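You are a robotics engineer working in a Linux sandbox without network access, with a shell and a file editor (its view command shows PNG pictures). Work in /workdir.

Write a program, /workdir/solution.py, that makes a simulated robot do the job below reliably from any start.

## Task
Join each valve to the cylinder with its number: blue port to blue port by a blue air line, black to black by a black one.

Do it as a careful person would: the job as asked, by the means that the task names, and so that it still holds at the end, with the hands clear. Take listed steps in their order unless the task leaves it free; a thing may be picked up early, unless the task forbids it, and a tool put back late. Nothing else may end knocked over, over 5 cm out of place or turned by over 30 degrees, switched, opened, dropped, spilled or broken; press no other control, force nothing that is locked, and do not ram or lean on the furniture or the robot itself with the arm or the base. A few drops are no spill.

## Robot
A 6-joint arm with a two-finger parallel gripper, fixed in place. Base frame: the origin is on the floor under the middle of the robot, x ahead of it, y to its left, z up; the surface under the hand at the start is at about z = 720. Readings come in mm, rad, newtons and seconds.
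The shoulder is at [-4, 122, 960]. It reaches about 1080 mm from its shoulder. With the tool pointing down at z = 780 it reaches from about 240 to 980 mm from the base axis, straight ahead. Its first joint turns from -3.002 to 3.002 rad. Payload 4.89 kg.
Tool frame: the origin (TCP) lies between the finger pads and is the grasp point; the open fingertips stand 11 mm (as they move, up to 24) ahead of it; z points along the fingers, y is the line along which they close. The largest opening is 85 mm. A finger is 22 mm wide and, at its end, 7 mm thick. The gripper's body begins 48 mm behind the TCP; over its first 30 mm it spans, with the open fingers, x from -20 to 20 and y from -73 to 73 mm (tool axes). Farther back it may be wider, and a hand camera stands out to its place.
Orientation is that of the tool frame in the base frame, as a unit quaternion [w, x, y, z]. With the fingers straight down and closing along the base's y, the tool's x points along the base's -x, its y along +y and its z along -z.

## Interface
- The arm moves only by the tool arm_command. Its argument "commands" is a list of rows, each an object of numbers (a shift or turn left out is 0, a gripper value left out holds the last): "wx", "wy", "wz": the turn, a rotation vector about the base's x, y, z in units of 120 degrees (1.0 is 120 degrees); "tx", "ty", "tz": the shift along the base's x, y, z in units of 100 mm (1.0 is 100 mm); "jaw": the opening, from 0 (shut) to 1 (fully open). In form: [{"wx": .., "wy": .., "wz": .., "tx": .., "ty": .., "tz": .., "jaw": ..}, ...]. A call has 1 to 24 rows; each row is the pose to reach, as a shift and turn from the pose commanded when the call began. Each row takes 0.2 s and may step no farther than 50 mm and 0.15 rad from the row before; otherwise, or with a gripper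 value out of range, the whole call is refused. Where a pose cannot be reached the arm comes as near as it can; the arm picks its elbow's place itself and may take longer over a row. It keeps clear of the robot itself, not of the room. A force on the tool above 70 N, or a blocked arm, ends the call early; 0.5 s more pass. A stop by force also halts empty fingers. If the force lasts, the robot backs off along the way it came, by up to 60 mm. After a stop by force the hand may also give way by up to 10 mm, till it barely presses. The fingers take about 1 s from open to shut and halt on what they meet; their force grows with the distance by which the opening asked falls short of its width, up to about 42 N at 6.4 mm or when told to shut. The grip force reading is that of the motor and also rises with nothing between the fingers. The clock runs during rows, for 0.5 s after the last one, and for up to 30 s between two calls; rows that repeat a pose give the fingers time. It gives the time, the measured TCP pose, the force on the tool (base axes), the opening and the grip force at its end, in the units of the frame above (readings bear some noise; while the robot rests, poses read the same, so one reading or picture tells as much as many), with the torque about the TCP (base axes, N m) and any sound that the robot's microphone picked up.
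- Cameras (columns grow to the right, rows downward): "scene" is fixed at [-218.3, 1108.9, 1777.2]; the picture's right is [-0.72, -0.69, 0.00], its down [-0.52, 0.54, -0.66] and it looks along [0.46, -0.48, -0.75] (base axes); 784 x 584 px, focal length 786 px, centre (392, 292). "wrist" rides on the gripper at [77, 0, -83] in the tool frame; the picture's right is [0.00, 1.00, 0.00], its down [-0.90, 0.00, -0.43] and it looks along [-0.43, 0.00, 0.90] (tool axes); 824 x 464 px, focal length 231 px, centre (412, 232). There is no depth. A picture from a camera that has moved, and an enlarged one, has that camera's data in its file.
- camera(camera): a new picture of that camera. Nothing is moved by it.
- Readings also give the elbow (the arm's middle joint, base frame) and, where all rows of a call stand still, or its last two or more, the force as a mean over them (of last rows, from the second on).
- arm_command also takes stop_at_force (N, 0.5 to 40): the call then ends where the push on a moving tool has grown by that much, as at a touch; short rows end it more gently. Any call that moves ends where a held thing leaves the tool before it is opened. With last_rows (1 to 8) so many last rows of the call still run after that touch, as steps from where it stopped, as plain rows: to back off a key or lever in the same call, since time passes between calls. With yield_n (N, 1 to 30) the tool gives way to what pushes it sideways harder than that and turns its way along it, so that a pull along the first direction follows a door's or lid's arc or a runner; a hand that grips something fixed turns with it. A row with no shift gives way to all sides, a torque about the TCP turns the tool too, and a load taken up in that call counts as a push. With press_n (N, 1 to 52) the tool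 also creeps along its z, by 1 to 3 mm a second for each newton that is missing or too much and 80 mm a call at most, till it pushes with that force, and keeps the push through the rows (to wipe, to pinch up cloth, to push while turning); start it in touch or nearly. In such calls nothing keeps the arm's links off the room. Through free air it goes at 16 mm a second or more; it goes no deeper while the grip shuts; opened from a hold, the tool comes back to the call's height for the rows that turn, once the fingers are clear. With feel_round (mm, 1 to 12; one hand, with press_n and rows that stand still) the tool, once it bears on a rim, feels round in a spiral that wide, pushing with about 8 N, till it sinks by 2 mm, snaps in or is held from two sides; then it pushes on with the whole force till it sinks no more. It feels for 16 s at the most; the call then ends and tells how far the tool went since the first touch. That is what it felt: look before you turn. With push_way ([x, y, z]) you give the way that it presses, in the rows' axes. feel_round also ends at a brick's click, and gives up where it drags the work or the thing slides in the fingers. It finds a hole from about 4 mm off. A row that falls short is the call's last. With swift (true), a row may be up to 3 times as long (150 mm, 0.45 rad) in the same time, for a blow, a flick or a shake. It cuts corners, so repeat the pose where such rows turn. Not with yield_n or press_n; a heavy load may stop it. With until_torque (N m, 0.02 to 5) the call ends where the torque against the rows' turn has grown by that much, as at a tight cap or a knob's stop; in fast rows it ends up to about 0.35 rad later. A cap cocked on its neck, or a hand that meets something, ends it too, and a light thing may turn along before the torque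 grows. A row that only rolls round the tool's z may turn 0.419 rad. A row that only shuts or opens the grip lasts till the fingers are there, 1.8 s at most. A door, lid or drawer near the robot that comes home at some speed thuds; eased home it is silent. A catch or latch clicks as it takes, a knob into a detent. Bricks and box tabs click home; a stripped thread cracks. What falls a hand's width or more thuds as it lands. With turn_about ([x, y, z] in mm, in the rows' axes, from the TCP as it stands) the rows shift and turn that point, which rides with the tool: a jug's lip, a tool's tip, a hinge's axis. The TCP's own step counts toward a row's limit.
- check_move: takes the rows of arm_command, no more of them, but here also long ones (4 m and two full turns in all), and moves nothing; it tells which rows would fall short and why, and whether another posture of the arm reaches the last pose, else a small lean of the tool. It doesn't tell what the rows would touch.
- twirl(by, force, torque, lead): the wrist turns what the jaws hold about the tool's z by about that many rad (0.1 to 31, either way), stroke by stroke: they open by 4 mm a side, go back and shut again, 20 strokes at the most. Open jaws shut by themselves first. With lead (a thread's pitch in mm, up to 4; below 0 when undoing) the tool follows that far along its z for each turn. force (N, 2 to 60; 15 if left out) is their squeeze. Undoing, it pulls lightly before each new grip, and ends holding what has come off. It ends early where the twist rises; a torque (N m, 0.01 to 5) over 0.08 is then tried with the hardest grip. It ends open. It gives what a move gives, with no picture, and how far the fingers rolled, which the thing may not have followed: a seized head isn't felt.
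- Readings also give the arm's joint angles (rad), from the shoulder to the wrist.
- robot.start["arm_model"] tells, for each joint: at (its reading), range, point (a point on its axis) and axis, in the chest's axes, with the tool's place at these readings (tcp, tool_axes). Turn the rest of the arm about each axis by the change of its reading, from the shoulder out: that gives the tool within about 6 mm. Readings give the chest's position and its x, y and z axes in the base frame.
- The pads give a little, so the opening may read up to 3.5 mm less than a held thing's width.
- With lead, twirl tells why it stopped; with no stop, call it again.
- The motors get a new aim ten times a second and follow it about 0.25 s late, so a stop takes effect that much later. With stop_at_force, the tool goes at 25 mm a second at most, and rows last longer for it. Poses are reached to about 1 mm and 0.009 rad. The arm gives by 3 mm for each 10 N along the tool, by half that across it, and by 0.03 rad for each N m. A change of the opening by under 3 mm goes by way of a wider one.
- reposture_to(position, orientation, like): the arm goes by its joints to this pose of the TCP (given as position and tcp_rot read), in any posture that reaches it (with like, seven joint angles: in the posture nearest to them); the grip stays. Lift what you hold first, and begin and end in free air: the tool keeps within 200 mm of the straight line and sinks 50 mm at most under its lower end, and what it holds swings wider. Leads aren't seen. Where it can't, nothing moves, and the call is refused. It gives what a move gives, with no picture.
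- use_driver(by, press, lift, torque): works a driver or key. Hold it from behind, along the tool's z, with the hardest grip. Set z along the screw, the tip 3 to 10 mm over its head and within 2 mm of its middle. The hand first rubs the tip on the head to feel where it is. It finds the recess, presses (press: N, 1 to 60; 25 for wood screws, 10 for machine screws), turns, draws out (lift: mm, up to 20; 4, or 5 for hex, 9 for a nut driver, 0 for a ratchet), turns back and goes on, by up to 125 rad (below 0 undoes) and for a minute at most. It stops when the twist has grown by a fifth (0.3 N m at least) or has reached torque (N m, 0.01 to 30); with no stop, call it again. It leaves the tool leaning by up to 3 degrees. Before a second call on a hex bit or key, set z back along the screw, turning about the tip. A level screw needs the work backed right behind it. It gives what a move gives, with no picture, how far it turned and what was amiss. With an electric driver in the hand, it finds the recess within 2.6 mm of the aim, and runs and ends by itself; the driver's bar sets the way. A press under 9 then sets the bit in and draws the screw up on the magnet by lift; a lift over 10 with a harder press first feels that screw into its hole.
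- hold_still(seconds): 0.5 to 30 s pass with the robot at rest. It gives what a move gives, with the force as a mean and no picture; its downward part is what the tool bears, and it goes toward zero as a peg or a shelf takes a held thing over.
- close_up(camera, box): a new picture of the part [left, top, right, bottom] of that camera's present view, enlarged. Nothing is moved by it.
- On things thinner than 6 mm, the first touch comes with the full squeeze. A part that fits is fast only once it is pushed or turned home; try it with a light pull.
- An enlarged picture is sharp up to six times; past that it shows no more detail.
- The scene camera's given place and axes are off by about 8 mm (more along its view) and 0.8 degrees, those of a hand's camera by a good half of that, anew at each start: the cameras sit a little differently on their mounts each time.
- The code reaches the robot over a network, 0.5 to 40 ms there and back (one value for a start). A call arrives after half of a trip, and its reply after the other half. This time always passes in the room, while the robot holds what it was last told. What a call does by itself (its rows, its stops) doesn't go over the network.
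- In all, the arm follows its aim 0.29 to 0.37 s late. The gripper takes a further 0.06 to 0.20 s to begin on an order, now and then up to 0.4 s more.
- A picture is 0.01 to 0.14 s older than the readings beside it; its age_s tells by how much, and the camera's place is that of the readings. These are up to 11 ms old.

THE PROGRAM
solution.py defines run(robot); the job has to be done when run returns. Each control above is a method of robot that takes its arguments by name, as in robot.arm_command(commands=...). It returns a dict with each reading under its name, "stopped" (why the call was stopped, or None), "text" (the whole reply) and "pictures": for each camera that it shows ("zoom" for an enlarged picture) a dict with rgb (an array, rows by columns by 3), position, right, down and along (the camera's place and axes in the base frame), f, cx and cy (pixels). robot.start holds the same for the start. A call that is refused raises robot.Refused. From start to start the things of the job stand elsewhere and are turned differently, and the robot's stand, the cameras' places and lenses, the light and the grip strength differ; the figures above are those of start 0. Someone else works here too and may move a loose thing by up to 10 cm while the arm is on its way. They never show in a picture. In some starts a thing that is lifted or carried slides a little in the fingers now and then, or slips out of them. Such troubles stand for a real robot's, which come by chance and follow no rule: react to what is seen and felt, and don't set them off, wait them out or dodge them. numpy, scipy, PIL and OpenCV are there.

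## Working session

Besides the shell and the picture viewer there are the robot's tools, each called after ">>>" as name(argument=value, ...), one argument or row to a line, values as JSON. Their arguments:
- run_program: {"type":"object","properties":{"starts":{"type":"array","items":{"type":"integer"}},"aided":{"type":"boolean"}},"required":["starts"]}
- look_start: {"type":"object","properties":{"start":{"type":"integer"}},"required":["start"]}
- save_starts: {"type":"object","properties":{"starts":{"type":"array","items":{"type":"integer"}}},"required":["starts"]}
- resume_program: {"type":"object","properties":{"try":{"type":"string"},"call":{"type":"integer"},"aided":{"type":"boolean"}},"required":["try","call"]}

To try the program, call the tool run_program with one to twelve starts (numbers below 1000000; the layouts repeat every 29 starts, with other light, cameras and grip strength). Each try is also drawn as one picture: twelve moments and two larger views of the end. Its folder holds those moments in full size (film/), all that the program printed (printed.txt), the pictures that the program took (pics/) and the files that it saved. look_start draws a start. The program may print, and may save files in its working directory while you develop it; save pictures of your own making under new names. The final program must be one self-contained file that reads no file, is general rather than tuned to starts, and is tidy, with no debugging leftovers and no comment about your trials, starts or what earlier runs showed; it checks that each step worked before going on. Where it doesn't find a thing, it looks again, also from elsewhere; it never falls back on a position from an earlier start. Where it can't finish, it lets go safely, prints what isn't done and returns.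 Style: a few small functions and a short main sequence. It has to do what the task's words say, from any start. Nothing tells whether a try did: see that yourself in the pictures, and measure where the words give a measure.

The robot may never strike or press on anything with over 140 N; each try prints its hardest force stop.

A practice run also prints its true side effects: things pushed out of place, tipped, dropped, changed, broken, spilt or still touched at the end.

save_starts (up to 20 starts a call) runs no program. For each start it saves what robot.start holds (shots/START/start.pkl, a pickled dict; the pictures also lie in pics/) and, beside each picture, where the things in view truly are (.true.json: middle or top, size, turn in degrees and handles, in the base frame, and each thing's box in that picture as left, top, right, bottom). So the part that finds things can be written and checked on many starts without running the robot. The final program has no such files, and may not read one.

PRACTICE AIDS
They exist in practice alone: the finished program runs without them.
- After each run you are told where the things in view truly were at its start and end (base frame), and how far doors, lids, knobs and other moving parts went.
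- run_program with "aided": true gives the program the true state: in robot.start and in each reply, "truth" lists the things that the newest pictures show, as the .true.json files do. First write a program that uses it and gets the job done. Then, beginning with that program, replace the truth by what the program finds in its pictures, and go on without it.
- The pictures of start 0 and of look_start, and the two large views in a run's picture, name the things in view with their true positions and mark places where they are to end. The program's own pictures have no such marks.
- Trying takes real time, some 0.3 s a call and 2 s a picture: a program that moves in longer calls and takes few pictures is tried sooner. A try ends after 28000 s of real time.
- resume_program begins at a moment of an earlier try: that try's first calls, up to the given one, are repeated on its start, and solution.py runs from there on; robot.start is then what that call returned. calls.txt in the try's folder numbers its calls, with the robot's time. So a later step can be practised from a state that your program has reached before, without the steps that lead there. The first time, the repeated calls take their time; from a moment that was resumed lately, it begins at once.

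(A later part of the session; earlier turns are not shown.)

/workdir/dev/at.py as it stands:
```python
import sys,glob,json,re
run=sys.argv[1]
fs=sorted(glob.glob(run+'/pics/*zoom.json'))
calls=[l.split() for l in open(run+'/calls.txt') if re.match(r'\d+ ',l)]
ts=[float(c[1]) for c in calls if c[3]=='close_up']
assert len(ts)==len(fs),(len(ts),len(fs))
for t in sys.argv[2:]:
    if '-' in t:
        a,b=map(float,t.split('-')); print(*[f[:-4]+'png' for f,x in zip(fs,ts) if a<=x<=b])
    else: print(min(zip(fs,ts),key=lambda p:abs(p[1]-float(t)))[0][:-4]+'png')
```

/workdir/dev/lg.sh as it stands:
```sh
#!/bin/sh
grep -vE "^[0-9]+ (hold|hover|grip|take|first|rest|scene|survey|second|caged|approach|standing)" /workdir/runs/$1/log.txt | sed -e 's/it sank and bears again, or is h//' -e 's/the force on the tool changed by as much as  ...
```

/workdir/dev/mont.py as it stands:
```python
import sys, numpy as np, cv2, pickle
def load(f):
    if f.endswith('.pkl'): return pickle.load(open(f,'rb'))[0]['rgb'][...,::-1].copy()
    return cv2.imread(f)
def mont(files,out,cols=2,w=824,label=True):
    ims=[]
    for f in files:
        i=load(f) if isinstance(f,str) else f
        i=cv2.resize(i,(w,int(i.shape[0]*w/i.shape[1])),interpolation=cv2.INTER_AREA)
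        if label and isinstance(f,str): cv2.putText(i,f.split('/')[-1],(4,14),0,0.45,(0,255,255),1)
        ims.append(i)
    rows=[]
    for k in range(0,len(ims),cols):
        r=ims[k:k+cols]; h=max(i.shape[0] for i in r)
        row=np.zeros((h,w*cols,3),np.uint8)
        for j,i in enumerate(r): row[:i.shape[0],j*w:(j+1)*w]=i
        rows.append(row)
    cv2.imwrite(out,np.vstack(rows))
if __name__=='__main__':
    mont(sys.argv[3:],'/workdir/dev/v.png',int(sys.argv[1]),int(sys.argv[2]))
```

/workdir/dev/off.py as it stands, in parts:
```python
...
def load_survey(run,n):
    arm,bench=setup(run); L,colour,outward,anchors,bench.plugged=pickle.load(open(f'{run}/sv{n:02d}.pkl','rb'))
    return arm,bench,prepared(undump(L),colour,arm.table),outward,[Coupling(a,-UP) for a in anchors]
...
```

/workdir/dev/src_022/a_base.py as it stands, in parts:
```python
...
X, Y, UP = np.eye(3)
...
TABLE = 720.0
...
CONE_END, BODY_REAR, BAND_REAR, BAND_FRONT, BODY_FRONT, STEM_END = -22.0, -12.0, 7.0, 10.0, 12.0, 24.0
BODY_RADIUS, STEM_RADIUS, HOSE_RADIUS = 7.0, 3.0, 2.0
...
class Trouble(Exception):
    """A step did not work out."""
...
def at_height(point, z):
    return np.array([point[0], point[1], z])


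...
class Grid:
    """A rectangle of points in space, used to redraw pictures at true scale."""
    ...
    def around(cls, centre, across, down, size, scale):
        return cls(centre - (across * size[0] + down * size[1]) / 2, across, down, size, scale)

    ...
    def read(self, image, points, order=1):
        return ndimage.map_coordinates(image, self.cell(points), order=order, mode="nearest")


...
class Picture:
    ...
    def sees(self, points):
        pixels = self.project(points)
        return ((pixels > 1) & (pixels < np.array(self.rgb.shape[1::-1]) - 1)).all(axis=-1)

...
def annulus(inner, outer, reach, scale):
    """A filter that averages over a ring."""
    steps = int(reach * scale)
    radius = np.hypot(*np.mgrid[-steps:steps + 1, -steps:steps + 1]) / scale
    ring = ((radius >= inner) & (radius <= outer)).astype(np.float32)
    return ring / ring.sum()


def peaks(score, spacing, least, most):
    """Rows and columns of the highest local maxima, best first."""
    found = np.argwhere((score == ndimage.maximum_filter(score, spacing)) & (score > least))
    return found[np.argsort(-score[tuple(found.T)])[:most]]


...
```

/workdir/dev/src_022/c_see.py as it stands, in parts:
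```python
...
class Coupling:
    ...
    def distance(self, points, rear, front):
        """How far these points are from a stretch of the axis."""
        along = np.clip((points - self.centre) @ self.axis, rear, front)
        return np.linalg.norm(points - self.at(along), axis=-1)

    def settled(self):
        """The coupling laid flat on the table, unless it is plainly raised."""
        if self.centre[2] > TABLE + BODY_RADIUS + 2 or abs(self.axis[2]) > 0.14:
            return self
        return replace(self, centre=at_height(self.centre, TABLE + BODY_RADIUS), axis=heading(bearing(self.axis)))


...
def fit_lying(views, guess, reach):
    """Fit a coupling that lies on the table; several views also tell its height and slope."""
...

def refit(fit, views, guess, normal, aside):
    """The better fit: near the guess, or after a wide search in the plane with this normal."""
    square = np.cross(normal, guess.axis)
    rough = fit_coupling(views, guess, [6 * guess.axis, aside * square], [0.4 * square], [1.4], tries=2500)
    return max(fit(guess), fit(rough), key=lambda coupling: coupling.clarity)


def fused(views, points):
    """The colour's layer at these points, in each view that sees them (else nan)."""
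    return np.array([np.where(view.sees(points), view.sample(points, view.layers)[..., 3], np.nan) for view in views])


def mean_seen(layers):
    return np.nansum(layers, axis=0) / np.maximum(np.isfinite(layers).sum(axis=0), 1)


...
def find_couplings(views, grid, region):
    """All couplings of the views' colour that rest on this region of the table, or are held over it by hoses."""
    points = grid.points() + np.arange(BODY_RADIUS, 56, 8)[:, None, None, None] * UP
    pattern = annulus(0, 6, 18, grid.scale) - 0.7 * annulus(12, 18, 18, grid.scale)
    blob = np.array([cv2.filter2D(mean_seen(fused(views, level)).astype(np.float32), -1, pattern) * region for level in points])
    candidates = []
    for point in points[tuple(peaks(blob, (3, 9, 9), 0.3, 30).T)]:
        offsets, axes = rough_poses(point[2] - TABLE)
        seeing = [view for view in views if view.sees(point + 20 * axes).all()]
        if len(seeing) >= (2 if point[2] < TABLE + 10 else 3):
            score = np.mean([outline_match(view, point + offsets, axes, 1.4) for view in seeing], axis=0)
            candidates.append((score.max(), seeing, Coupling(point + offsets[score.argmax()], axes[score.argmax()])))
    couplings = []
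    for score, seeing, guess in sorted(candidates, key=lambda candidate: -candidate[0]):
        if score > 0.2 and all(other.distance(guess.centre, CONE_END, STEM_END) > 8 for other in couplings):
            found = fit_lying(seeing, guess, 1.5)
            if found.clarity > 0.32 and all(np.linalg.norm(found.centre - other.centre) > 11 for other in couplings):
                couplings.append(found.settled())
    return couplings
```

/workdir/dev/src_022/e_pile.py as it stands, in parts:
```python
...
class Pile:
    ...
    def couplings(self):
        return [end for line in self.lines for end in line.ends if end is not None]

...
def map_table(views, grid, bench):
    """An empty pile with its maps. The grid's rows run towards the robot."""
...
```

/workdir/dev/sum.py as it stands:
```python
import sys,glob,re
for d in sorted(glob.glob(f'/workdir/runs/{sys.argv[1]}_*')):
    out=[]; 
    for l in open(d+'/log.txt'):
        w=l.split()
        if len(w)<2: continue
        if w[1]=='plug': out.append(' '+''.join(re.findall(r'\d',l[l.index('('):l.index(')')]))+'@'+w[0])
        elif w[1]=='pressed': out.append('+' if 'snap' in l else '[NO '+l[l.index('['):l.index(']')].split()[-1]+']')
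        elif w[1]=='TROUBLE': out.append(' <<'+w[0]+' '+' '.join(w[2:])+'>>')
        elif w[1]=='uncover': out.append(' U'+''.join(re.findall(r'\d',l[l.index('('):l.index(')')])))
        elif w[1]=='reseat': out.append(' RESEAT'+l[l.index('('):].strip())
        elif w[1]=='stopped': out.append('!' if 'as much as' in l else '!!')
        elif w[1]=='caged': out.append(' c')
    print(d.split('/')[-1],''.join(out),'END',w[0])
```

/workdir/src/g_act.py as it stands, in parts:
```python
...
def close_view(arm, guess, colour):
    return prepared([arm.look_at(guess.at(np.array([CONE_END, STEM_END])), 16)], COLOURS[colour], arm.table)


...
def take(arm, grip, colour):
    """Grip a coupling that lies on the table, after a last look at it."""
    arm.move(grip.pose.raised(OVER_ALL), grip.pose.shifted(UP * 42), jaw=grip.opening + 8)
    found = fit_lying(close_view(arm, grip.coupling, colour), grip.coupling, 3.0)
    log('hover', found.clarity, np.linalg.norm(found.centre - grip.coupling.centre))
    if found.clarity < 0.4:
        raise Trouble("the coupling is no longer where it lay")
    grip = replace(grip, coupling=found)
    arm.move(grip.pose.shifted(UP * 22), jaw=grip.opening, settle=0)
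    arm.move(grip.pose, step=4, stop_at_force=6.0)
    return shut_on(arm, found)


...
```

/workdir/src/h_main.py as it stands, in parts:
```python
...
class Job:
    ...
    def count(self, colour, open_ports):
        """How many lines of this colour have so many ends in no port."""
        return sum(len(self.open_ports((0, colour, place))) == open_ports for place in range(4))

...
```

```bash
cd /workdir && cp -r src dev/src_023 && python3 dev/sum.py 023; grep -h " standing" runs/023_*/log.txt | wc -l; for d in runs/023_*; do echo $d; tail -8 $d/log.txt | grep -E "standing|web"; done
```

```text
023_start30 !! <<84 the coupling slipped out of the fingers>> 013@175+ 112@258+ 012@355+ 110@430+ 011@531+ 113@612+ 010@715+ 111@795+ 000@906+ 101@988+ 003@1080+ 102@1161+ U103! U103! 001@1340+ 103@1416+ 002@1506+ 100@1587+ END 1639
023_start31  013@110+ 112@190+ 012@287+ 110@363+ U113!!! <<477 the coupling slipped out of the fingers>>!! <<544 the coupling slipped out of the fingers>> 011@629+ 113@710+ U101! 000@866+ 101@946+ 010@1040+ 111@1122 111@1129+ 003@1222+ 102@1300+ 001@1386+ 103@1461+ 002@1548+ 100@1653+ END 1704
023_start33  013@109+ 112@190+ 012@286+ 110@362+ 011@452+ 113@530+ U102! 003@687+ 102@773+ 010@868+ 111@950+ 000@1047+ 101@1125[NO 4.5] 101@1158[NO 3.9] 101@1181+ U103! 001@1313+ 103@1386+ 002@1471+ 100@1548+ END 1612
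023_start35  013@110+ 112@191+ 012@288+ 110@364+ 011@461+ 011@565+ 113@644+ 010@741+ 111@819+ 000@929+ 101@1005+ 003@1095+ 102@1172+ 001@1258+ 103@1334+ c 002@1433+ 100@1508 100@1518+ END 1566
023_start37  013@107+!! <<182 the coupling slipped out of the fingers>> 112@260+ 012@355+ 110@429+ 011@522+ 113@602+ 010@707+ 111@785+ 000@896+ 101@975+ 003@1063+ 102@1144[NO 1.8] 102@1184+ 001@1269+ 103@1345+ 002@1439+ 100@1520+ END 1572
023_start40  013@107+ 112@186+ 012@287+ 110@375+ 011@467+ 113@548+ 010@652+ 111@736+ 000@844+ 101@928+ 003@1016+ 102@1098[NO 2.7] 102@1127+ U103! 001@1255+ 103@1332+ 002@1419+ 100@1496+ END 1546
023_start41  013@108+ 112@209+ 012@307+ 110@384+ 011@478+ 113@572+ <<628 no line was found that can be taken>>! <<684 the fingers missed the coupling>> <<728 no line was found that can be taken>>!! c <<794 the coupling did not stay where it was laid>> 010@888[NO 1.4] 010@934 <<937 the coupling does not go into its port>> 010@1056+ 111@1135+ U101! 000@1294+ 101@1374+ 003@1462+ 102@1544+ 001@1630+ 103@1708+ 002@1799+ 100@1890+ END 1945
023_start45  013@111+ 112@192+ 012@298+ 110@375+ 011@470+ 113@552+ c 010@672+ 111@752 111@761+ 000@868+ 101@950[NO 9.2] 101@974[NO 9.5] 101@1010[NO 8.6] <<1047 the coupling does not go into its port>>! U101! U101! 101@1243+ 003@1336+ 102@1417+ U103! 001@1552+ 103@1629+ U100! 002@1758+ 100@1840+ END 1888
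37
runs/023_start30
1639 web 11 5 38156 {}
runs/023_start31
1704 web 12 5 25940 {}
runs/023_start33
1612 web 10 5 40741 {}
runs/023_start35
1566 web 8 5 27851 {}
runs/023_start37
1572 web 9 5 27031 {}
runs/023_start40
1546 web 9 5 31722 {}
1546 standing (1, 1, 1) 246 0.32 -1.50
runs/023_start41
1945 web 14 5 26230 {}
runs/023_start45
1888 web 13 5 25155 {}
1888 standing (1, 0, 1) 164 0.32 1.00
```

```bash
cd /workdir && awk '$1>=500 && $1<=1060' runs/023_start41/log.txt | sed -e 's/the force on the tool changed by as much as was asked; the commanded p//' | cut -c1-140; R=runs/023_start41; python3 dev/mont.py 3 530 $R/sv00.jpg $R/sv03.jpg $R/sv04.jpg $R/sv05.jpg $R/sv06.jpg $R/sv07.jpg
```

```text
502 pressed [ 0.   0.1 -0.1] snap  it sank and bears again, or is h [-0.7 -0.8  7.2]
513 scene 5
525 survey 4 4s black (0.55,- 0.80/0.00 b0.0) (0.51,- 0.73/0.00 b0.0)
539 survey 5 8s black (0.57,0.57 0.83/0.63 b0.0) (0.52,0.00 0.69/0.49 b0.0)
539 second [  47.5 -265.7] 0.00 0.00
539 take 32 0 24.00 True 0.00
552 hover 0.62 0.25
557 grip 13.50 [-0.1 -0.1 -0.1]
572 approach 2.26 2.50 0.40 wind -77
572 plug (1, 1, 3) 140 [ 9.9 -9.9]
583 hold 0.51 [-1.   0.1 -1.7] 30.33 0.04 [-8.2  0.1 19.3] [ 0.1 -0.1  0.2]
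589 hold 0.50 [-0.  -0.   0.5] 31.89 -0.09 [-8.3  0.1 19.9] [ 0.  -0.3 -0.2]
594 pressed [ 0.4 -0.2 -0.2] snap  it sank and bears again, or is h [-0.2  0.1  7.5]
606 scene 6
628 web 3 5 4632 {}
628 first []
628 TROUBLE no line was found that can be taken
653 web 4 5 4631 {}
671 survey 6 4s black (0.35,0.36 0.54/0.34 b0.0)
671 first [19.7]
671 take 32 -35 24.00 False 13.73
679 hover 0.52 2.05
682 stopped stopped in row 3: os [-0.6  0.6  0.3] [649.8 624.8 775.9]
684 grip 0.00 [ 0.  -0.1 -0.1]
684 TROUBLE the fingers missed the coupling
710 web 5 5 4875 {}
728 survey 7 3s black (0.61,- 0.80/0.00 b0.0)
728 first []
728 TROUBLE no line was found that can be taken
750 web 6 5 4754 {}
768 survey 8 4s black (0.51,0.52 0.80/0.60 b0.0)
768 first [24.4]
768 take 90 0 17 False 8.49
777 hover 0.62 0.69
782 grip 13.40 [0.5 0.1 2.8]
790 hold 0.32 [ 0.  -0.5  0.3] 91.13 0.20 [ 2.3 -0.5 18.8] [ 0.2 -0.1 -0.3]
792 stopped stopped in row 6: os [-0.1  0.4  1. ] [659.2 542.8 758. ]
794 stopped stopped in row 3: os [ 0.2 -0.3  0.7] [659.9 543.5 755.2]
794 caged 0.38 [-0.7  2.1  0. ] -39.61
794 TROUBLE the coupling did not stay where it was laid
822 web 7 5 4816 {}
839 survey 9 4s black (0.54,0.57 0.75/0.55 b0.0)
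839 first [35.1, 22.4]
839 take 40 -15 24.00 True 17.27
848 hover 0.65 0.13
854 grip 13.50 [-0.1  0.6  4.1]
854 rest [  58. -322.]
888 approach 0.60 0.00 0.00 wind 69
888 plug (0, 1, 0) -20 [0. 0.]
901 hold 0.46 [-2.6 -0.4 -2.2] 41.41 -0.40 [-10.7  -0.4  20.2] [-0.1 -0.3 -0.6]
907 hold 0.54 [0.3 0.1 0.2] 42.26 -0.70 [-10.4  -0.3  20.4] [-0.2 -0.3  0.1]
927 pressed [1.8 0.5 1.4] None  [-0.5 -0.2  6.8]
934 approach 2.88 4.00 1.30 wind 119
934 plug (0, 1, 0) 30 [-31.8 -31.8]
937 hold 0.40 [-0.4  1.  -0.7] 46.50 0.98 [-10.8   0.7  19.7] [ 0.  -0.3 -0.6]
937 scene 7
937 TROUBLE the coupling does not go into its port
957 hold 0.42 [-2.8 -0.9 -2.7] 45.46 -0.05 [-10.9  -0.9  19.6] [-0.2 -0.2  0.5]
994 web 8 5 4798 {}
1011 survey 10 5s black (0.51,0.50 0.57/0.37 b0.0)
1011 first [1.3, 1.3]
1011 take 32 0 24.00 True 0.18
1023 hover 0.68 1.05
1028 grip 13.70 [ 0.  -0.1  0. ]
1028 rest [ 106. -322.]
1056 approach 0.72 0.00 0.00 wind 80
1056 plug (0, 1, 0) -20 [0. 0.]
```

View /workdir/dev/v.png

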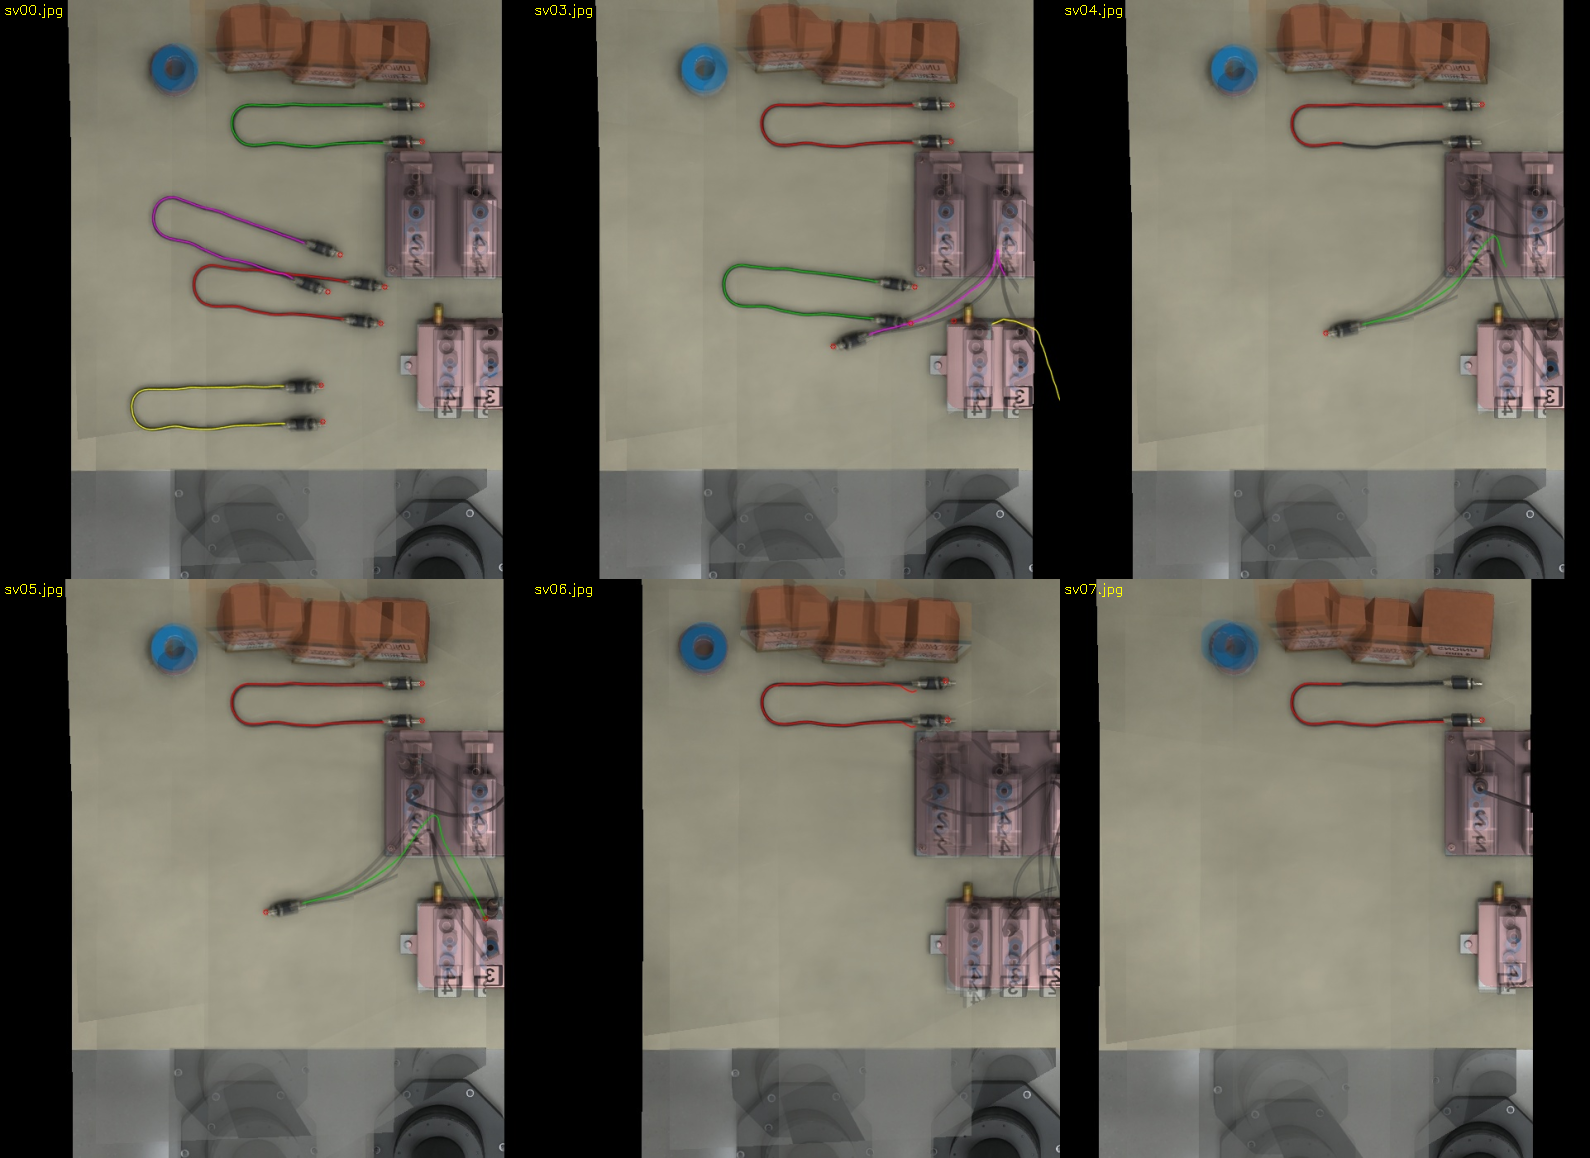

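```bash
cd /workdir && A="python3 dev/at.py"; python3 dev/mont.py 4 400 $($A runs/023_start45 950-1040) $($A runs/023_start33 1125-1200) $($A runs/023_start37 1144-1205)  $($A runs/023_start40 1098-1150); for s in "45 940 1050" "33 1120 1200" "37 1140 1205" "40 1090 1150"; do set -- $s; awk -v a=$2 -v b=$3 '$1>=a && $1<=b' runs/023_start$1/log.txt | grep -E "approach|plug|pressed" | cut -c1-70; done
```

```text
950 approach 0.10 0.00 0.00 wind -91
950 plug (1, 0, 1) 100 [0. 0.]
968 pressed [4.4 0.1 9.2] None  it sank and bears again, or is h [2.1 
974 approach 3.86 4.00 1.30 wind -121
974 plug (1, 0, 1) 70 [-31.8  31.8]
1003 pressed [ 5.3 -0.8  9.5] None  [ 0.1 -0.9  8.3]
1010 approach 4.88 4.40 1.40 wind -71
1010 plug (1, 0, 1) 120 [67.6 18.1]
1041 pressed [-1.8  6.   8.6] None  [0.1 0.  7.7]
1125 approach 10.67 0.00 0.00 wind 199
1125 plug (1, 0, 1) 30 [-43.5  11.7]
1151 pressed [ 0.2 -1.1  4.5] None  it sank and bears again, or is h [
1158 approach 12.69 0.50 0.50 wind 209
1158 plug (1, 0, 1) 40 [0. 0.]
1174 pressed [-0.8 -1.   3.9] None  it sank and bears again, or is h [
1181 approach 15.87 4.50 2.30 wind 199
1181 plug (1, 0, 1) 30 [-67.6 -18.1]
1199 pressed [ 0.5 -0.3 -0. ] snap  it sank and bears again, or is h [
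1144 approach 3.52 2.60 0.80 wind 131
1144 plug (1, 0, 2) -60 [43.5 11.6]
1176 pressed [-1.3  0.5  1.8] None  [ 0.1 -0.4  6.5]
1184 approach 8.04 3.00 0.80 wind 141
1184 plug (1, 0, 2) -50 [-31.8  31.8]
1201 pressed [-0.1 -0.3  0.3] snap  it sank and bears again, or is h [
1098 approach 5.84 0.70 0.30 wind 111
1098 plug (1, 0, 2) -80 [-43.5  11.6]
1120 pressed [-1.1 -0.1  2.7] None  it sank and bears again, or is h [
1127 approach 8.58 1.20 1.20 wind 81
1127 plug (1, 0, 2) -110 [49.5 49.5]
1144 pressed [-1.1  0.9 -0.5] snap  it sank and bears again, or is h [
```

View /workdir/dev/v.png

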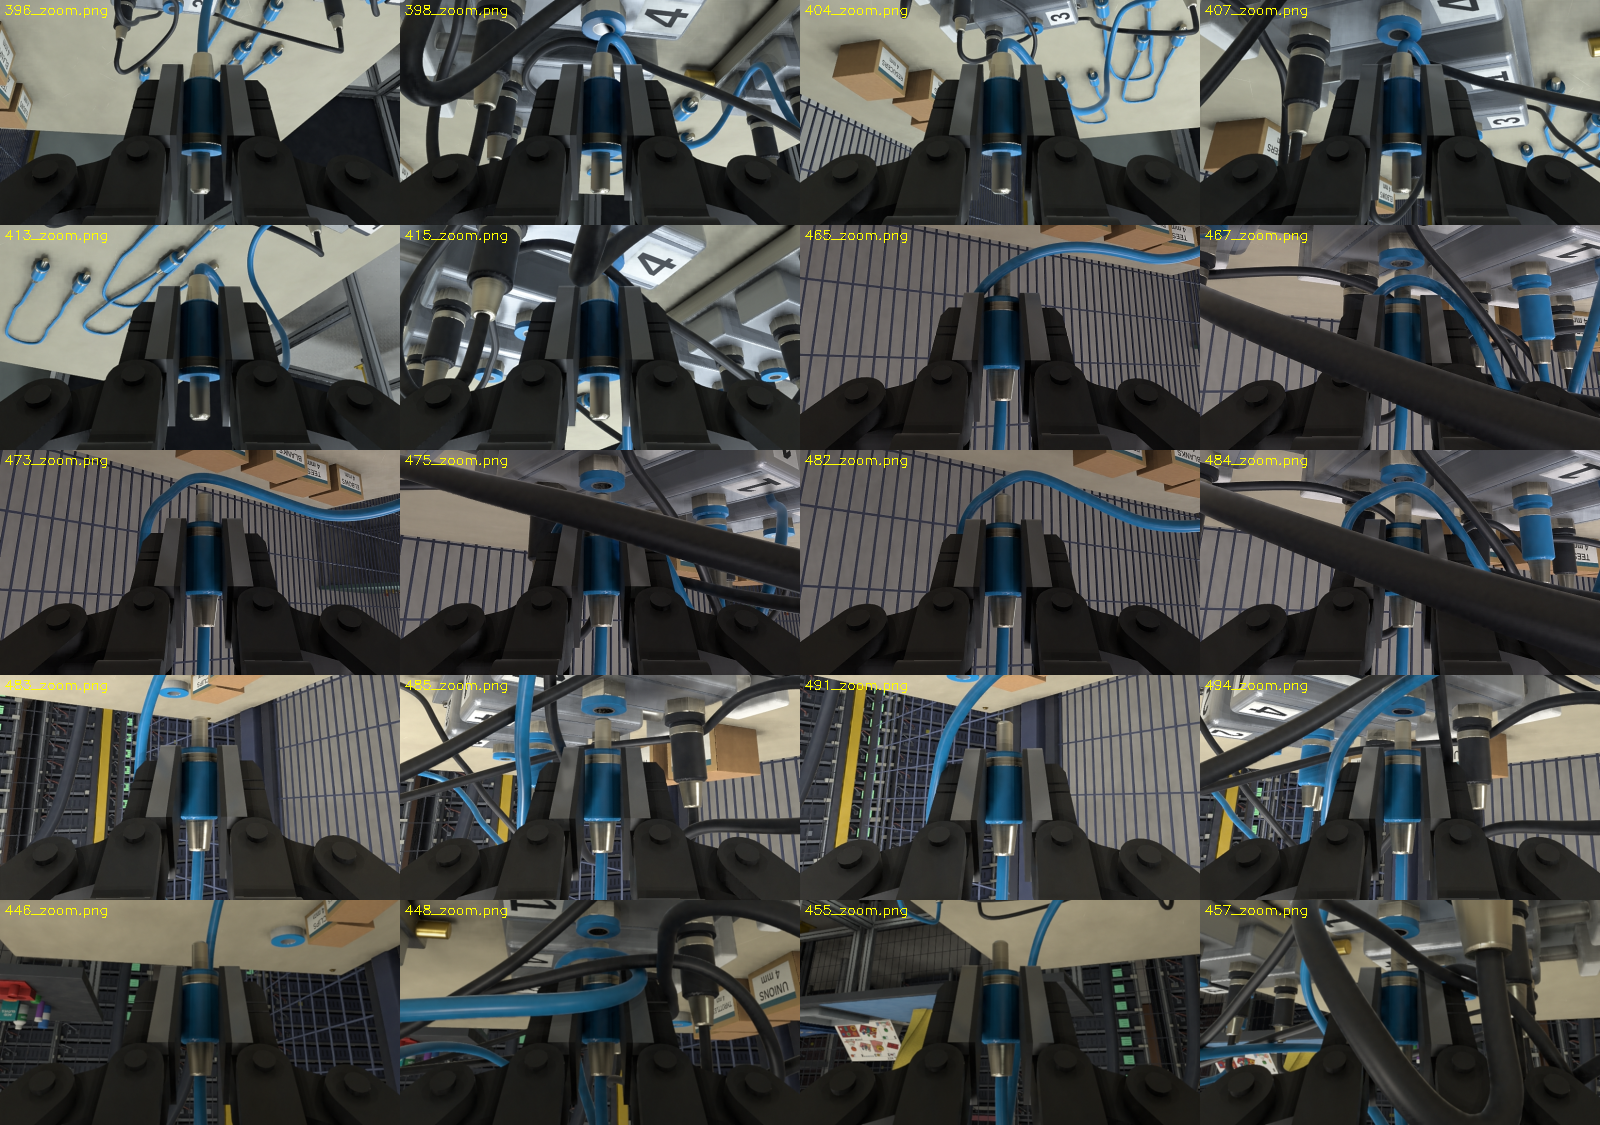

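```bash
cd /workdir && awk '$1>=880 && $1<=1260' runs/023_start45/log.txt | sed -e 's/the force on the tool changed by as much as was asked; the commanded p//' | cut -c1-150; R=runs/023_start45; python3 dev/mont.py 3 530 $R/sv06.jpg $R/sv07.jpg $R/sv08.jpg $(python3 dev/at.py $R 930-945)
```

```text
882 hold 0.50 [-1.3  0.  -0.7] 34.54 0.28 [-7.6  0.  17.8] [ 0.2 -0.2 -0.5]
888 hold 0.55 [-0.5 -0.4  0.5] 35.90 0.27 [-8.  -0.4 18.3] [-0.3  0.1  0.1]
894 pressed [ 1.9 -1.1  0.7] snap  it sank and bears again, or is h [-0.1 -1.   7.9]
905 scene 9
917 survey 6 9s blue (0.54,0.57 0.87/0.66 b1.0) (0.48,0.48 0.87/0.67 b0.0) (0.52,0.52 0.88/0.67 b0.0) (0.37,- 0.51/0.00 b0.0)
917 second [139.5 212.3] 0.00 0.00
917 take 32 0 24.00 True 0.00
930 hover 0.52 2.18
936 grip 13.70 [0.1 0.  0. ]
950 approach 0.10 0.00 0.00 wind -91
950 plug (1, 0, 1) 100 [0. 0.]
958 hold 0.28 [-2.9 -0.5 -4.1] 32.37 0.77 [-7.7 -0.5 16.5] [-0.3 -0.2 -0.3]
963 hold 0.28 [-0.3  1.1  0.4] 26.92 0.22 [-5.1  1.1 20.9] [1.7 0.4 2.7]
968 pressed [4.4 0.1 9.2] None  it sank and bears again, or is h [2.1 0.6 9.1]
974 approach 3.86 4.00 1.30 wind -121
974 plug (1, 0, 1) 70 [-31.8  31.8]
977 hold 0.28 [ 0.1  1.1 -0.2] 34.74 0.51 [-4.7  1.1 20.3] [ 0.  -0.6 -0.4]
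984 hold 0.32 [-0.3  0.9  0.1] 26.61 -0.09 [-5.1  0.9 20.7] [ 0.  -0.3 -0.3]
1003 pressed [ 5.3 -0.8  9.5] None  [ 0.1 -0.9  8.3]
1010 approach 4.88 4.40 1.40 wind -71
1010 plug (1, 0, 1) 120 [67.6 18.1]
1014 hold 0.25 [-0.2 -0.2  0.2] 22.63 -0.11 [-5.4  0.7 20.9] [ 0.4  0.4 -0.1]
1022 hold 0.24 [-0.1 -0.5  0.1] 23.76 0.59 [-5.3  0.4 20.9] [-0.2  0.2 -0.9]
1041 pressed [-1.8  6.   8.6] None  [0.1 0.  7.7]
1047 scene 10
1047 TROUBLE the coupling does not go into its port
1069 hold 0.32 [-0.1  0.7  0. ] 30.08 1.30 [-4.9  0.7 20.6] [-0.4 -0.1  0.1]
1072 stopped stopped in row 6: os [-0.2 -0.6  1.6] [304.4 574.  745.3]
1106 web 5 5 9821 {'100': 4, '101': 34, '103': 6}
1106 uncover (1, 0, 1) 49 [-2.9  4.3  6.5]
1123 pinch 3.30 [ 0.8  0.5 -0.8]
1127 stopped stopped in row 11: o [-1.4 -1.1 -1. ] [600.6 578.8 888.8]
1127 lifted 3.30 [-1.5  1.5 91.1]
1152 web 6 5 9590 {'100': 7, '103': 12}
1152 standing (1, 0, 3) 13 0.32 8.00
1152 uncover (1, 0, 1) 9 [-0.1  8.8 21.8]
1168 pinch 2.80 [ 0.6 -2.9  2.8]
1172 stopped stopped in row 10: o [-0.7 -2.5 -0.8] [589.8 613.  870.1]
1172 lifted 2.80 [-22.1  20.2  68.4]
1199 web 7 5 9467 {'100': 7, '102': 19, '103': 1}
1199 standing (1, 0, 3) 1 0.33 3.00
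1210 survey 7 8s blue (0.63,0.60 0.86/0.65 b1.0) (0.51,0.52 0.88/0.68 b0.0) (0.55,0.53 0.88/0.67 b0.0) (0.50,- 0.64/0.00 b0.0)
1210 second [158.8 187.4] 0.00 0.38
1210 take 40 0 24.00 True 0.38
1223 hover 0.77 0.26
1228 grip 13.50 [-0.2  0.2  1. ]
1243 approach 2.76 19.10 0.30 wind -101
1243 plug (1, 0, 1) 90 [-19.8  19.8]
1250 hold 0.42 [-0.4  0.3 -0.2] 40.67 0.13 [-6.9  0.3 20.6] [ 0.5 -0.5  0.1]
1257 hold 0.52 [ 0.1 -0.   0. ] 40.48 0.24 [-6.8  0.3 20.7] [ 0.4  0.3 -0.2]
```

View /workdir/dev/v.png

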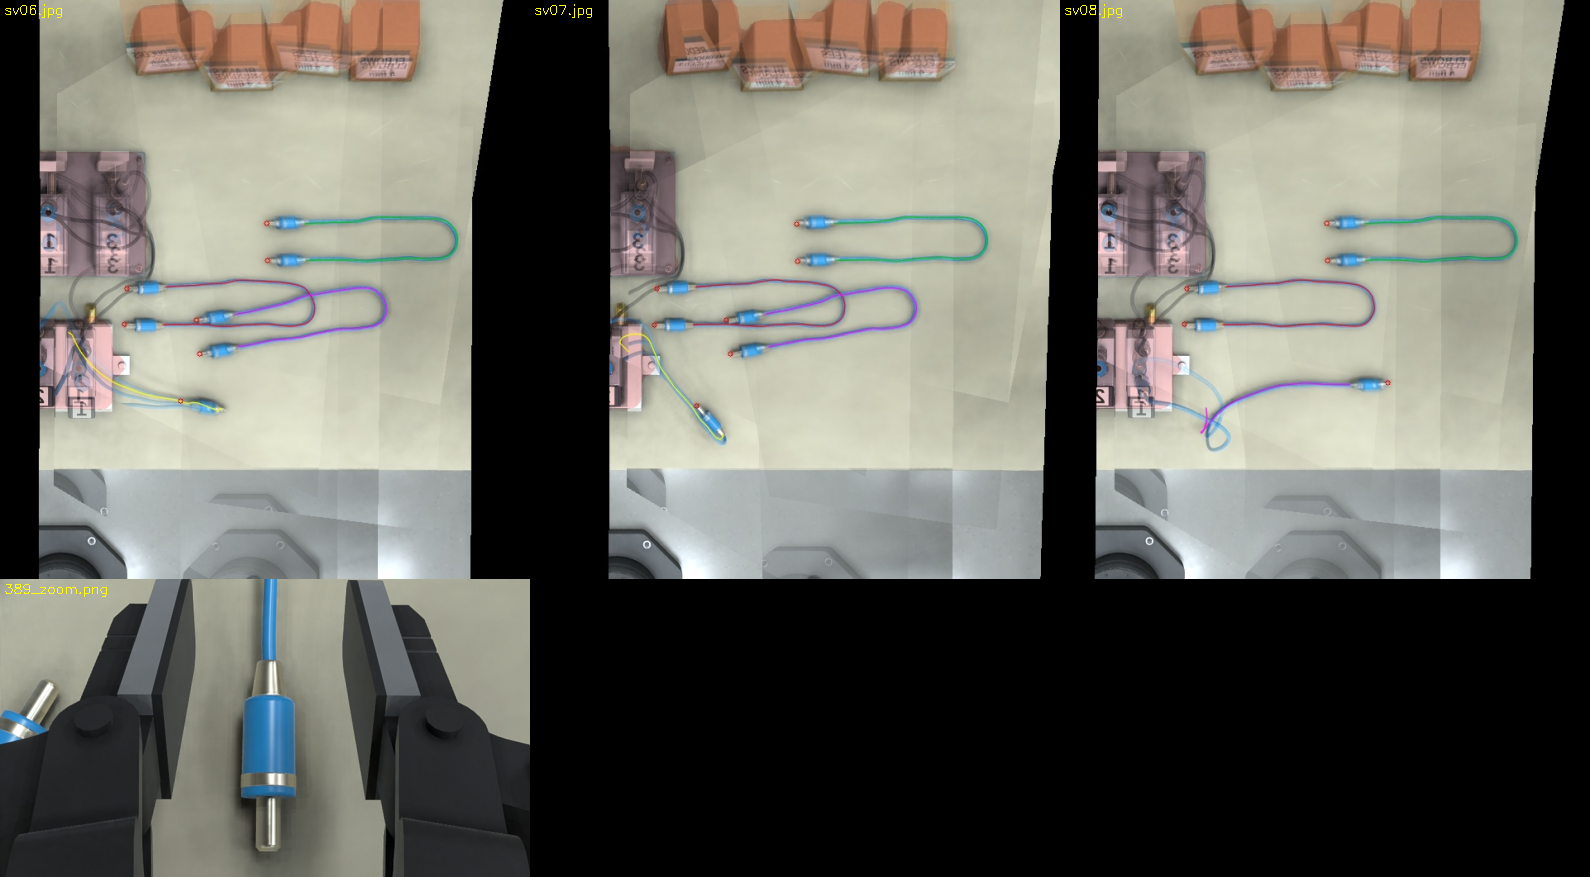

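```bash
cd /workdir && python3 - <<'P'
def sub(f,a,b):
    s=open(f).read(); assert s.count(a)==1,(f,a,s.count(a)); open(f,'w').write(s.replace(a,b))
sub('src/c_see.py','''def refit(fit,''','''def fit_either_way(views, guess, reach):
    """The same, allowing that the guess is back to front."""
    found = fit_lying(views, guess, reach)
    return max(found, fit_lying(views, Coupling(found.centre, -found.axis), reach), key=lambda coupling: coupling.clarity)


def refit(fit,''')
sub('src/c_see.py','found = fit_lying(seeing, guess, 1.5)','found = fit_either_way(seeing, guess, 1.5)')
sub('src/g_act.py','found = fit_lying(close_view(arm, grip.coupling, colour), grip.coupling, 3.0)','found = fit_either_way(close_view(arm, grip.coupling, colour), grip.coupling, 3.0)')
sub('src/g_act.py','''    if found.clarity < 0.4:
        raise Trouble("the coupling is no longer where it lay")''','''    if found.clarity < 0.4 or found.axis @ grip.coupling.axis < 0:
        raise Trouble("the coupling does not lie as it seemed to")''')
P
cat dev/t14.py; cat > dev/t17.py <<'P'
exec(open('/workdir/dev/off.py').read())
for spec in sys.argv[1:]:
  run,ns=spec.split(':')
  for n in map(int,ns.split(',')):
    arm,bench,views,outward,anchors=load_survey('/workdir/runs/'+run,n)
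    grid = Grid.around(at_height(bench.centre + 290 * outward, TABLE), bench.along, bench.across, (640, 700), 1.0)
    pile = map_table(views, grid, bench)
    region = (ndimage.minimum_filter(pile.fixed, 15) == 0) & ((grid.points() - bench.centre) @ outward > 60)
    points = grid.points() + np.arange(BODY_RADIUS, 56, 8)[:, None, None, None] * UP
    pattern = annulus(0, 6, 18, grid.scale) - 0.7 * annulus(12, 18, 18, grid.scale)
    blob = np.array([cv2.filter2D(mean_seen(fused(views, level)).astype(np.float32), -1, pattern) * region for level in points])
    B=np.transpose([bench.across,bench.along,UP]); O=at_height(bench.centre,TABLE)
    print(run,n)
    for c in peaks(blob,(3,9,9),0.25,12): print('  peak',(points[tuple(c)]-O)@B,blob[:,c[1],c[2]],sum(v.sees(points[tuple(c)]) for v in views))
    t=time.time()
    for c in find_couplings(views,grid,region): print('  found',(c.centre-O)@B,c.axis@B,round(c.clarity,2))
    print(time.time()-t)
P
python3 dev/t17.py 023_start45:6 023_start41:4,6,7
```

```text
exec(open('/workdir/dev/off.py').read())
old={}; exec('\n'.join(open(f).read() for f in sorted(glob.glob('/workdir/dev/src_015/[abc]*.py'))),globals().copy() if 0 else old)
for spec in sys.argv[1:]:
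    run,ns=spec.split(':')
    for n in ns.split(','):
        arm,bench,V,outward,anchors=load_survey('/workdir/runs/'+run,int(n))
        grid = Grid.around(at_height(bench.centre + 290 * outward, TABLE), bench.along, bench.across, (640, 700), 1.0)
        pile = map_table(V, grid, bench); region=(ndimage.minimum_filter(pile.fixed, 15) == 0) & ((grid.points() - bench.centre) @ outward > 60)
        t=time.time(); A=old['find_couplings'](V,grid,region); t1=time.time(); B=find_couplings(V,grid,region); t2=time.time()
        f=lambda c:f'({(c.centre-bench.centre)@bench.along:.0f},{(c.centre-bench.centre)@bench.across:.0f},h{c.centre[2]-TABLE:.0f},p{np.arcsin(c.axis[2])/DEG:.0f},{c.clarity:.2f})'
        new=lambda A,B:[f(c) for c in B if all(np.linalg.norm(c.centre-a.centre)>3 for a in A)]
        print(run,n,len(V),len(A),len(B),f'{t1-t:.1f}s {t2-t1:.1f}s','lost',*new(B,A),'gained',*new(A,B))
023_start45 6
  peak [ -2. 149.   7.] [ 0.96  0.89  0.69  0.38  0.1  -0.03 -0.05] 3
  peak [ 43. 146.   7.] [ 0.96  0.88  0.65  0.33  0.08 -0.05 -0.09] 3
  peak [ 73. 237.   7.] [ 0.95  0.85  0.5   0.14 -0.04 -0.06 -0.06] 5
  peak [139. 215.  15.] [ 0.88  0.95  0.67  0.21 -0.   -0.02 -0.03] 5
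  peak [-79. 320.   7.] [ 0.93  0.83  0.3   0.02  0.03  0.01 -0.03] 6
  peak [-35. 321.   7.] [0.93 0.83 0.37 0.09 0.07 0.07 0.03] 6
  peak [ 35. 234.   7.] [ 0.84  0.82  0.55  0.16 -0.07 -0.08 -0.05] 5
  peak [  7. 342.   7.] [0.58 0.42 0.23 0.17 0.16 0.13 0.09] 6
  peak [ 20. 139.  55.] [-0.05 -0.08 -0.12 -0.13  0.03  0.29  0.52] 3
  peak [ 48. 214.  55.] [0.07 0.13 0.15 0.15 0.14 0.28 0.45] 4
  peak [-80. 350.   7.] [ 0.42  0.32  0.12  0.04 -0.02 -0.03 -0.03] 6
  peak [124. 203.  39.] [-0.1  -0.11 -0.01  0.26  0.4   0.23  0.07] 3
  found [ -1.88 147.32   7.  ] [ 0.04 -1.    0.  ] 0.54
  found [-34.65 317.96   7.  ] [ 0.01 -1.    0.  ] 0.48
  found [ 42.88 144.01   7.  ] [-0. -1.  0.] 0.57
  found [ 73.65 235.3    7.  ] [ 0.2  -0.98  0.  ] 0.52
  found [-79.41 316.33   7.  ] [ 0.01 -1.    0.  ] 0.48
  found [ 33.73 231.63   7.  ] [ 0.16 -0.99  0.  ] 0.52
  found [140.31 217.35   9.32] [ 0.21  0.97 -0.15] 0.42
5.997660160064697
023_start41 4
  peak [-258. -396.   15.] [ 0.48  0.86  0.77  0.44  0.16  0.04 -0.02] 2
  peak [  45. -264.    7.] [ 0.79  0.69  0.39  0.07 -0.06 -0.06 -0.03] 6
  peak [-222. -125.    7.] [0.77 0.66 0.43 0.29 0.37 0.38 0.14] 2
  peak [-175. -128.   15.] [0.7  0.73 0.54 0.3  0.23 0.22 0.18] 2
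  peak [-267. -175.   47.] [0.02 0.02 0.06 0.21 0.6  0.72 0.31] 3
  peak [-298. -350.   55.] [0.23 0.25 0.25 0.31 0.35 0.32 0.7 ] 1
  peak [-253. -175.   47.] [0.32 0.51 0.52 0.5  0.66 0.69 0.28] 3
  peak [-278. -352.   55.] [0.13 0.2  0.23 0.29 0.34 0.42 0.69] 2
  peak [-264. -352.   55.] [-0.06 -0.04  0.09  0.26  0.32  0.4   0.69] 2
  peak [-245. -177.   23.] [0.06 0.44 0.66 0.59 0.56 0.54 0.22] 3
  peak [-241. -400.   47.] [-0.06 -0.11 -0.05  0.28  0.57  0.63  0.48] 2
  peak [-238. -166.   55.] [-0.21 -0.1   0.06  0.11  0.2   0.38  0.62] 2
  found [-222.57 -123.98    7.  ] [-0.04  1.    0.  ] 0.55
  found [  47.65 -265.66    7.  ] [ 0.25 -0.97  0.  ] 0.51
2.4559786319732666
023_start41 6
  peak [-309. -345.   39.] [0.34 0.52 0.58 0.67 0.77 0.71 0.45] 1
  peak [-262. -345.   55.] [-0.05  0.12  0.4   0.56  0.65  0.7   0.73] 2
  peak [-219. -127.   15.] [0.66 0.73 0.45 0.08 0.1  0.28 0.15] 3
  peak [-270. -341.   23.] [0.43 0.51 0.73 0.69 0.63 0.53 0.41] 2
  peak [-258. -175.   47.] [0.21 0.18 0.13 0.26 0.58 0.72 0.36] 4
  peak [-175. -128.   15.] [0.6  0.7  0.46 0.14 0.05 0.06 0.04] 3
  peak [-159.  -98.   39.] [0.12 0.04 0.22 0.55 0.67 0.59 0.47] 2
  peak [-159. -103.   47.] [0.18 0.07 0.21 0.42 0.59 0.67 0.49] 2
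  peak [-252.  -89.   31.] [0.17 0.33 0.6  0.67 0.62 0.47 0.23] 2
  peak [ 325. -354.   23.] [0.23 0.42 0.67 0.49 0.28 0.2  0.32] 1
  peak [ 318. -355.   31.] [0.24 0.2  0.38 0.66 0.6  0.41 0.24] 1
  peak [ 350. -354.   23.] [0.19 0.55 0.65 0.62 0.55 0.54 0.51] 1
  found [-175.76 -125.39    9.81] [-0.16  0.85 -0.5 ] 0.35
  found [-220.7  -125.91    9.7 ] [-0.25  0.78 -0.57] 0.36
2.97794771194458
023_start41 7
  peak [-210. -121.   55.] [-0.05  0.26  0.44  0.47  0.53  0.7   0.79] 1
  peak [-223. -129.    7.] [ 0.76  0.62  0.45  0.43  0.3   0.05 -0.1 ] 2
  peak [-179. -130.    7.] [0.73 0.55 0.29 0.19 0.11 0.04 0.07] 2
  peak [-244. -404.   39.] [-0.08 -0.12  0.07  0.38  0.68  0.57  0.4 ] 2
  peak [-272. -169.   55.] [0.09 0.18 0.19 0.31 0.47 0.61 0.65] 1
  peak [-246. -170.   55.] [-0.17  0.03  0.18  0.29  0.45  0.59  0.64] 1
  peak [-314. -176.    7.] [ 0.62  0.48  0.27  0.05 -0.09 -0.09 -0.04] 1
  peak [-272. -176.   23.] [0.26 0.29 0.62 0.62 0.62 0.5  0.33] 1
  peak [-262. -175.   23.] [0.26 0.44 0.62 0.61 0.61 0.6  0.48] 1
  peak [ 335. -417.   47.] [0.13 0.17 0.22 0.15 0.38 0.57 0.38] 1
  peak [ 42. -63.   7.] [0.56 0.43 0.27 0.1  0.04 0.01 0.1 ] 3
  peak [-268. -259.   47.] [0.25 0.33 0.31 0.29 0.42 0.56 0.19] 3
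  found [-178.05 -123.96    7.  ] [-0.05  1.    0.  ] 0.61
2.192434787750244
```

```bash
cd /workdir && python3 - <<'P'
def sub(f,a,b):
    s=open(f).read(); assert s.count(a)==1,(f,a,s.count(a)); open(f,'w').write(s.replace(a,b))
sub('src/c_see.py','''    candidates = []
    for point in points[tuple(peaks(blob, (3, 9, 9), 0.3, 30).T)]:''','''    cells = np.unique(np.concatenate([peaks(blob[:1], 9, 0.3, 20), peaks(blob, (3, 9, 9), 0.3, 30)]), axis=0)
    candidates = []
    for point in points[tuple(cells.T)]:''')
sub('src/c_see.py','''    couplings = []
    for score, seeing, guess in sorted(candidates, key=lambda candidate: -candidate[0]):
        if score > 0.2 and all(other.distance(guess.centre, CONE_END, STEM_END) > 8 for other in couplings):
            found = fit_either_way(seeing, guess, 1.5)
            if found.clarity > 0.32 and all(np.linalg.norm(found.centre - other.centre) > 11 for other in couplings):
                couplings.append(found.settled())
    return couplings''','''    fits, couplings = [], []
    for score, seeing, guess in sorted(candidates, key=lambda candidate: -candidate[0]):
        if score > 0.2 and all(fit.distance(guess.centre, CONE_END, STEM_END) > 9 for fit in fits if fit.clarity > 0.44):
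            fits.append(fit_either_way(seeing, guess, 1.5))
    for fit in sorted(fits, key=lambda fit: -fit.clarity):
        if fit.clarity > 0.32 and all(other.distance(fit.centre, -5, 5) > 10 for other in couplings):
            couplings.append(fit.settled())
    return couplings''')
s=open('dev/t14.py').read().replace('src_015','src_023'); open('dev/t14.py','w').write(s)
P
(python3 dev/t14.py 023_start45:6,7 023_start41:0,1,2,3,4,6,7,8,9 022_start9:7,8,9,10,11,12 > dev/o1.txt &  python3 dev/t14.py 023_start31:0,1,2,3,4,5,6,7,8 023_start35:2,3,4,5,6,7,8,9 > dev/o2.txt; wait); cat dev/o1.txt dev/o2.txt
```

```text
023_start45 6 6 7 7 4.4s 6.6s lost (212,139,h9,p4,0.37) gained (218,141,h7,p0,0.49)
023_start45 7 6 7 7 4.2s 6.0s lost gained
023_start41 0 6 8 9 3.4s 5.3s lost gained (-73,40,h7,p0,0.33)
023_start41 1 6 7 8 3.3s 5.2s lost gained (-124,-178,h7,p0,0.54)
023_start41 2 10 7 7 5.9s 9.9s lost gained
023_start41 3 6 6 6 3.1s 5.1s lost gained
023_start41 4 6 2 3 2.5s 3.9s lost gained (-124,-178,h7,p0,0.54)
023_start41 6 6 2 2 2.8s 4.4s lost (-125,-176,h10,p-30,0.35) (-126,-221,h10,p-35,0.36) gained (-123,-222,h7,p0,0.54) (-123,-177,h7,p0,0.52)
023_start41 7 6 1 1 2.0s 3.2s lost gained
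023_start41 8 6 2 2 2.1s 2.8s lost gained
023_start41 9 6 2 2 2.6s 4.0s lost gained
022_start9 7 6 7 7 4.1s 6.0s lost gained
022_start9 8 6 6 7 4.0s 6.2s lost gained (135,108,h7,p-9,0.53)
022_start9 9 10 7 7 6.5s 10.4s lost gained
022_start9 10 6 7 7 4.1s 6.3s lost gained
022_start9 11 6 7 7 3.9s 5.9s lost (156,72,h7,p0,0.38) gained (155,77,h8,p-9,0.49)
022_start9 12 10 7 7 7.1s 10.3s lost gained
023_start31 0 6 8 8 3.5s 5.3s lost gained
023_start31 1 6 7 7 3.7s 6.0s lost gained
023_start31 2 6 6 6 3.3s 5.3s lost gained
023_start31 3 6 4 4 3.3s 5.6s lost gained
023_start31 4 6 4 4 2.8s 4.5s lost gained
023_start31 5 6 3 3 2.8s 4.3s lost gained
023_start31 6 6 8 8 4.6s 6.4s lost gained
023_start31 7 6 7 7 4.5s 6.0s lost gained
023_start31 8 6 1 1 2.6s 3.7s lost gained
023_start35 2 6 5 5 3.2s 5.0s lost gained
023_start35 3 6 5 7 3.1s 5.0s lost gained (-95,32,h7,p-36,0.33) (-106,-23,h14,p17,0.33)
023_start35 4 6 4 5 3.0s 5.0s lost gained (-68,41,h9,p24,0.32)
023_start35 5 6 2 4 3.2s 5.1s lost gained (-68,39,h7,p0,0.33) (-71,38,h43,p47,0.33)
023_start35 6 6 8 8 4.7s 7.1s lost gained
023_start35 7 6 7 7 4.3s 6.6s lost gained
023_start35 8 6 5 5 4.9s 7.2s lost gained
023_start35 9 6 3 3 3.9s 5.5s lost gained
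```

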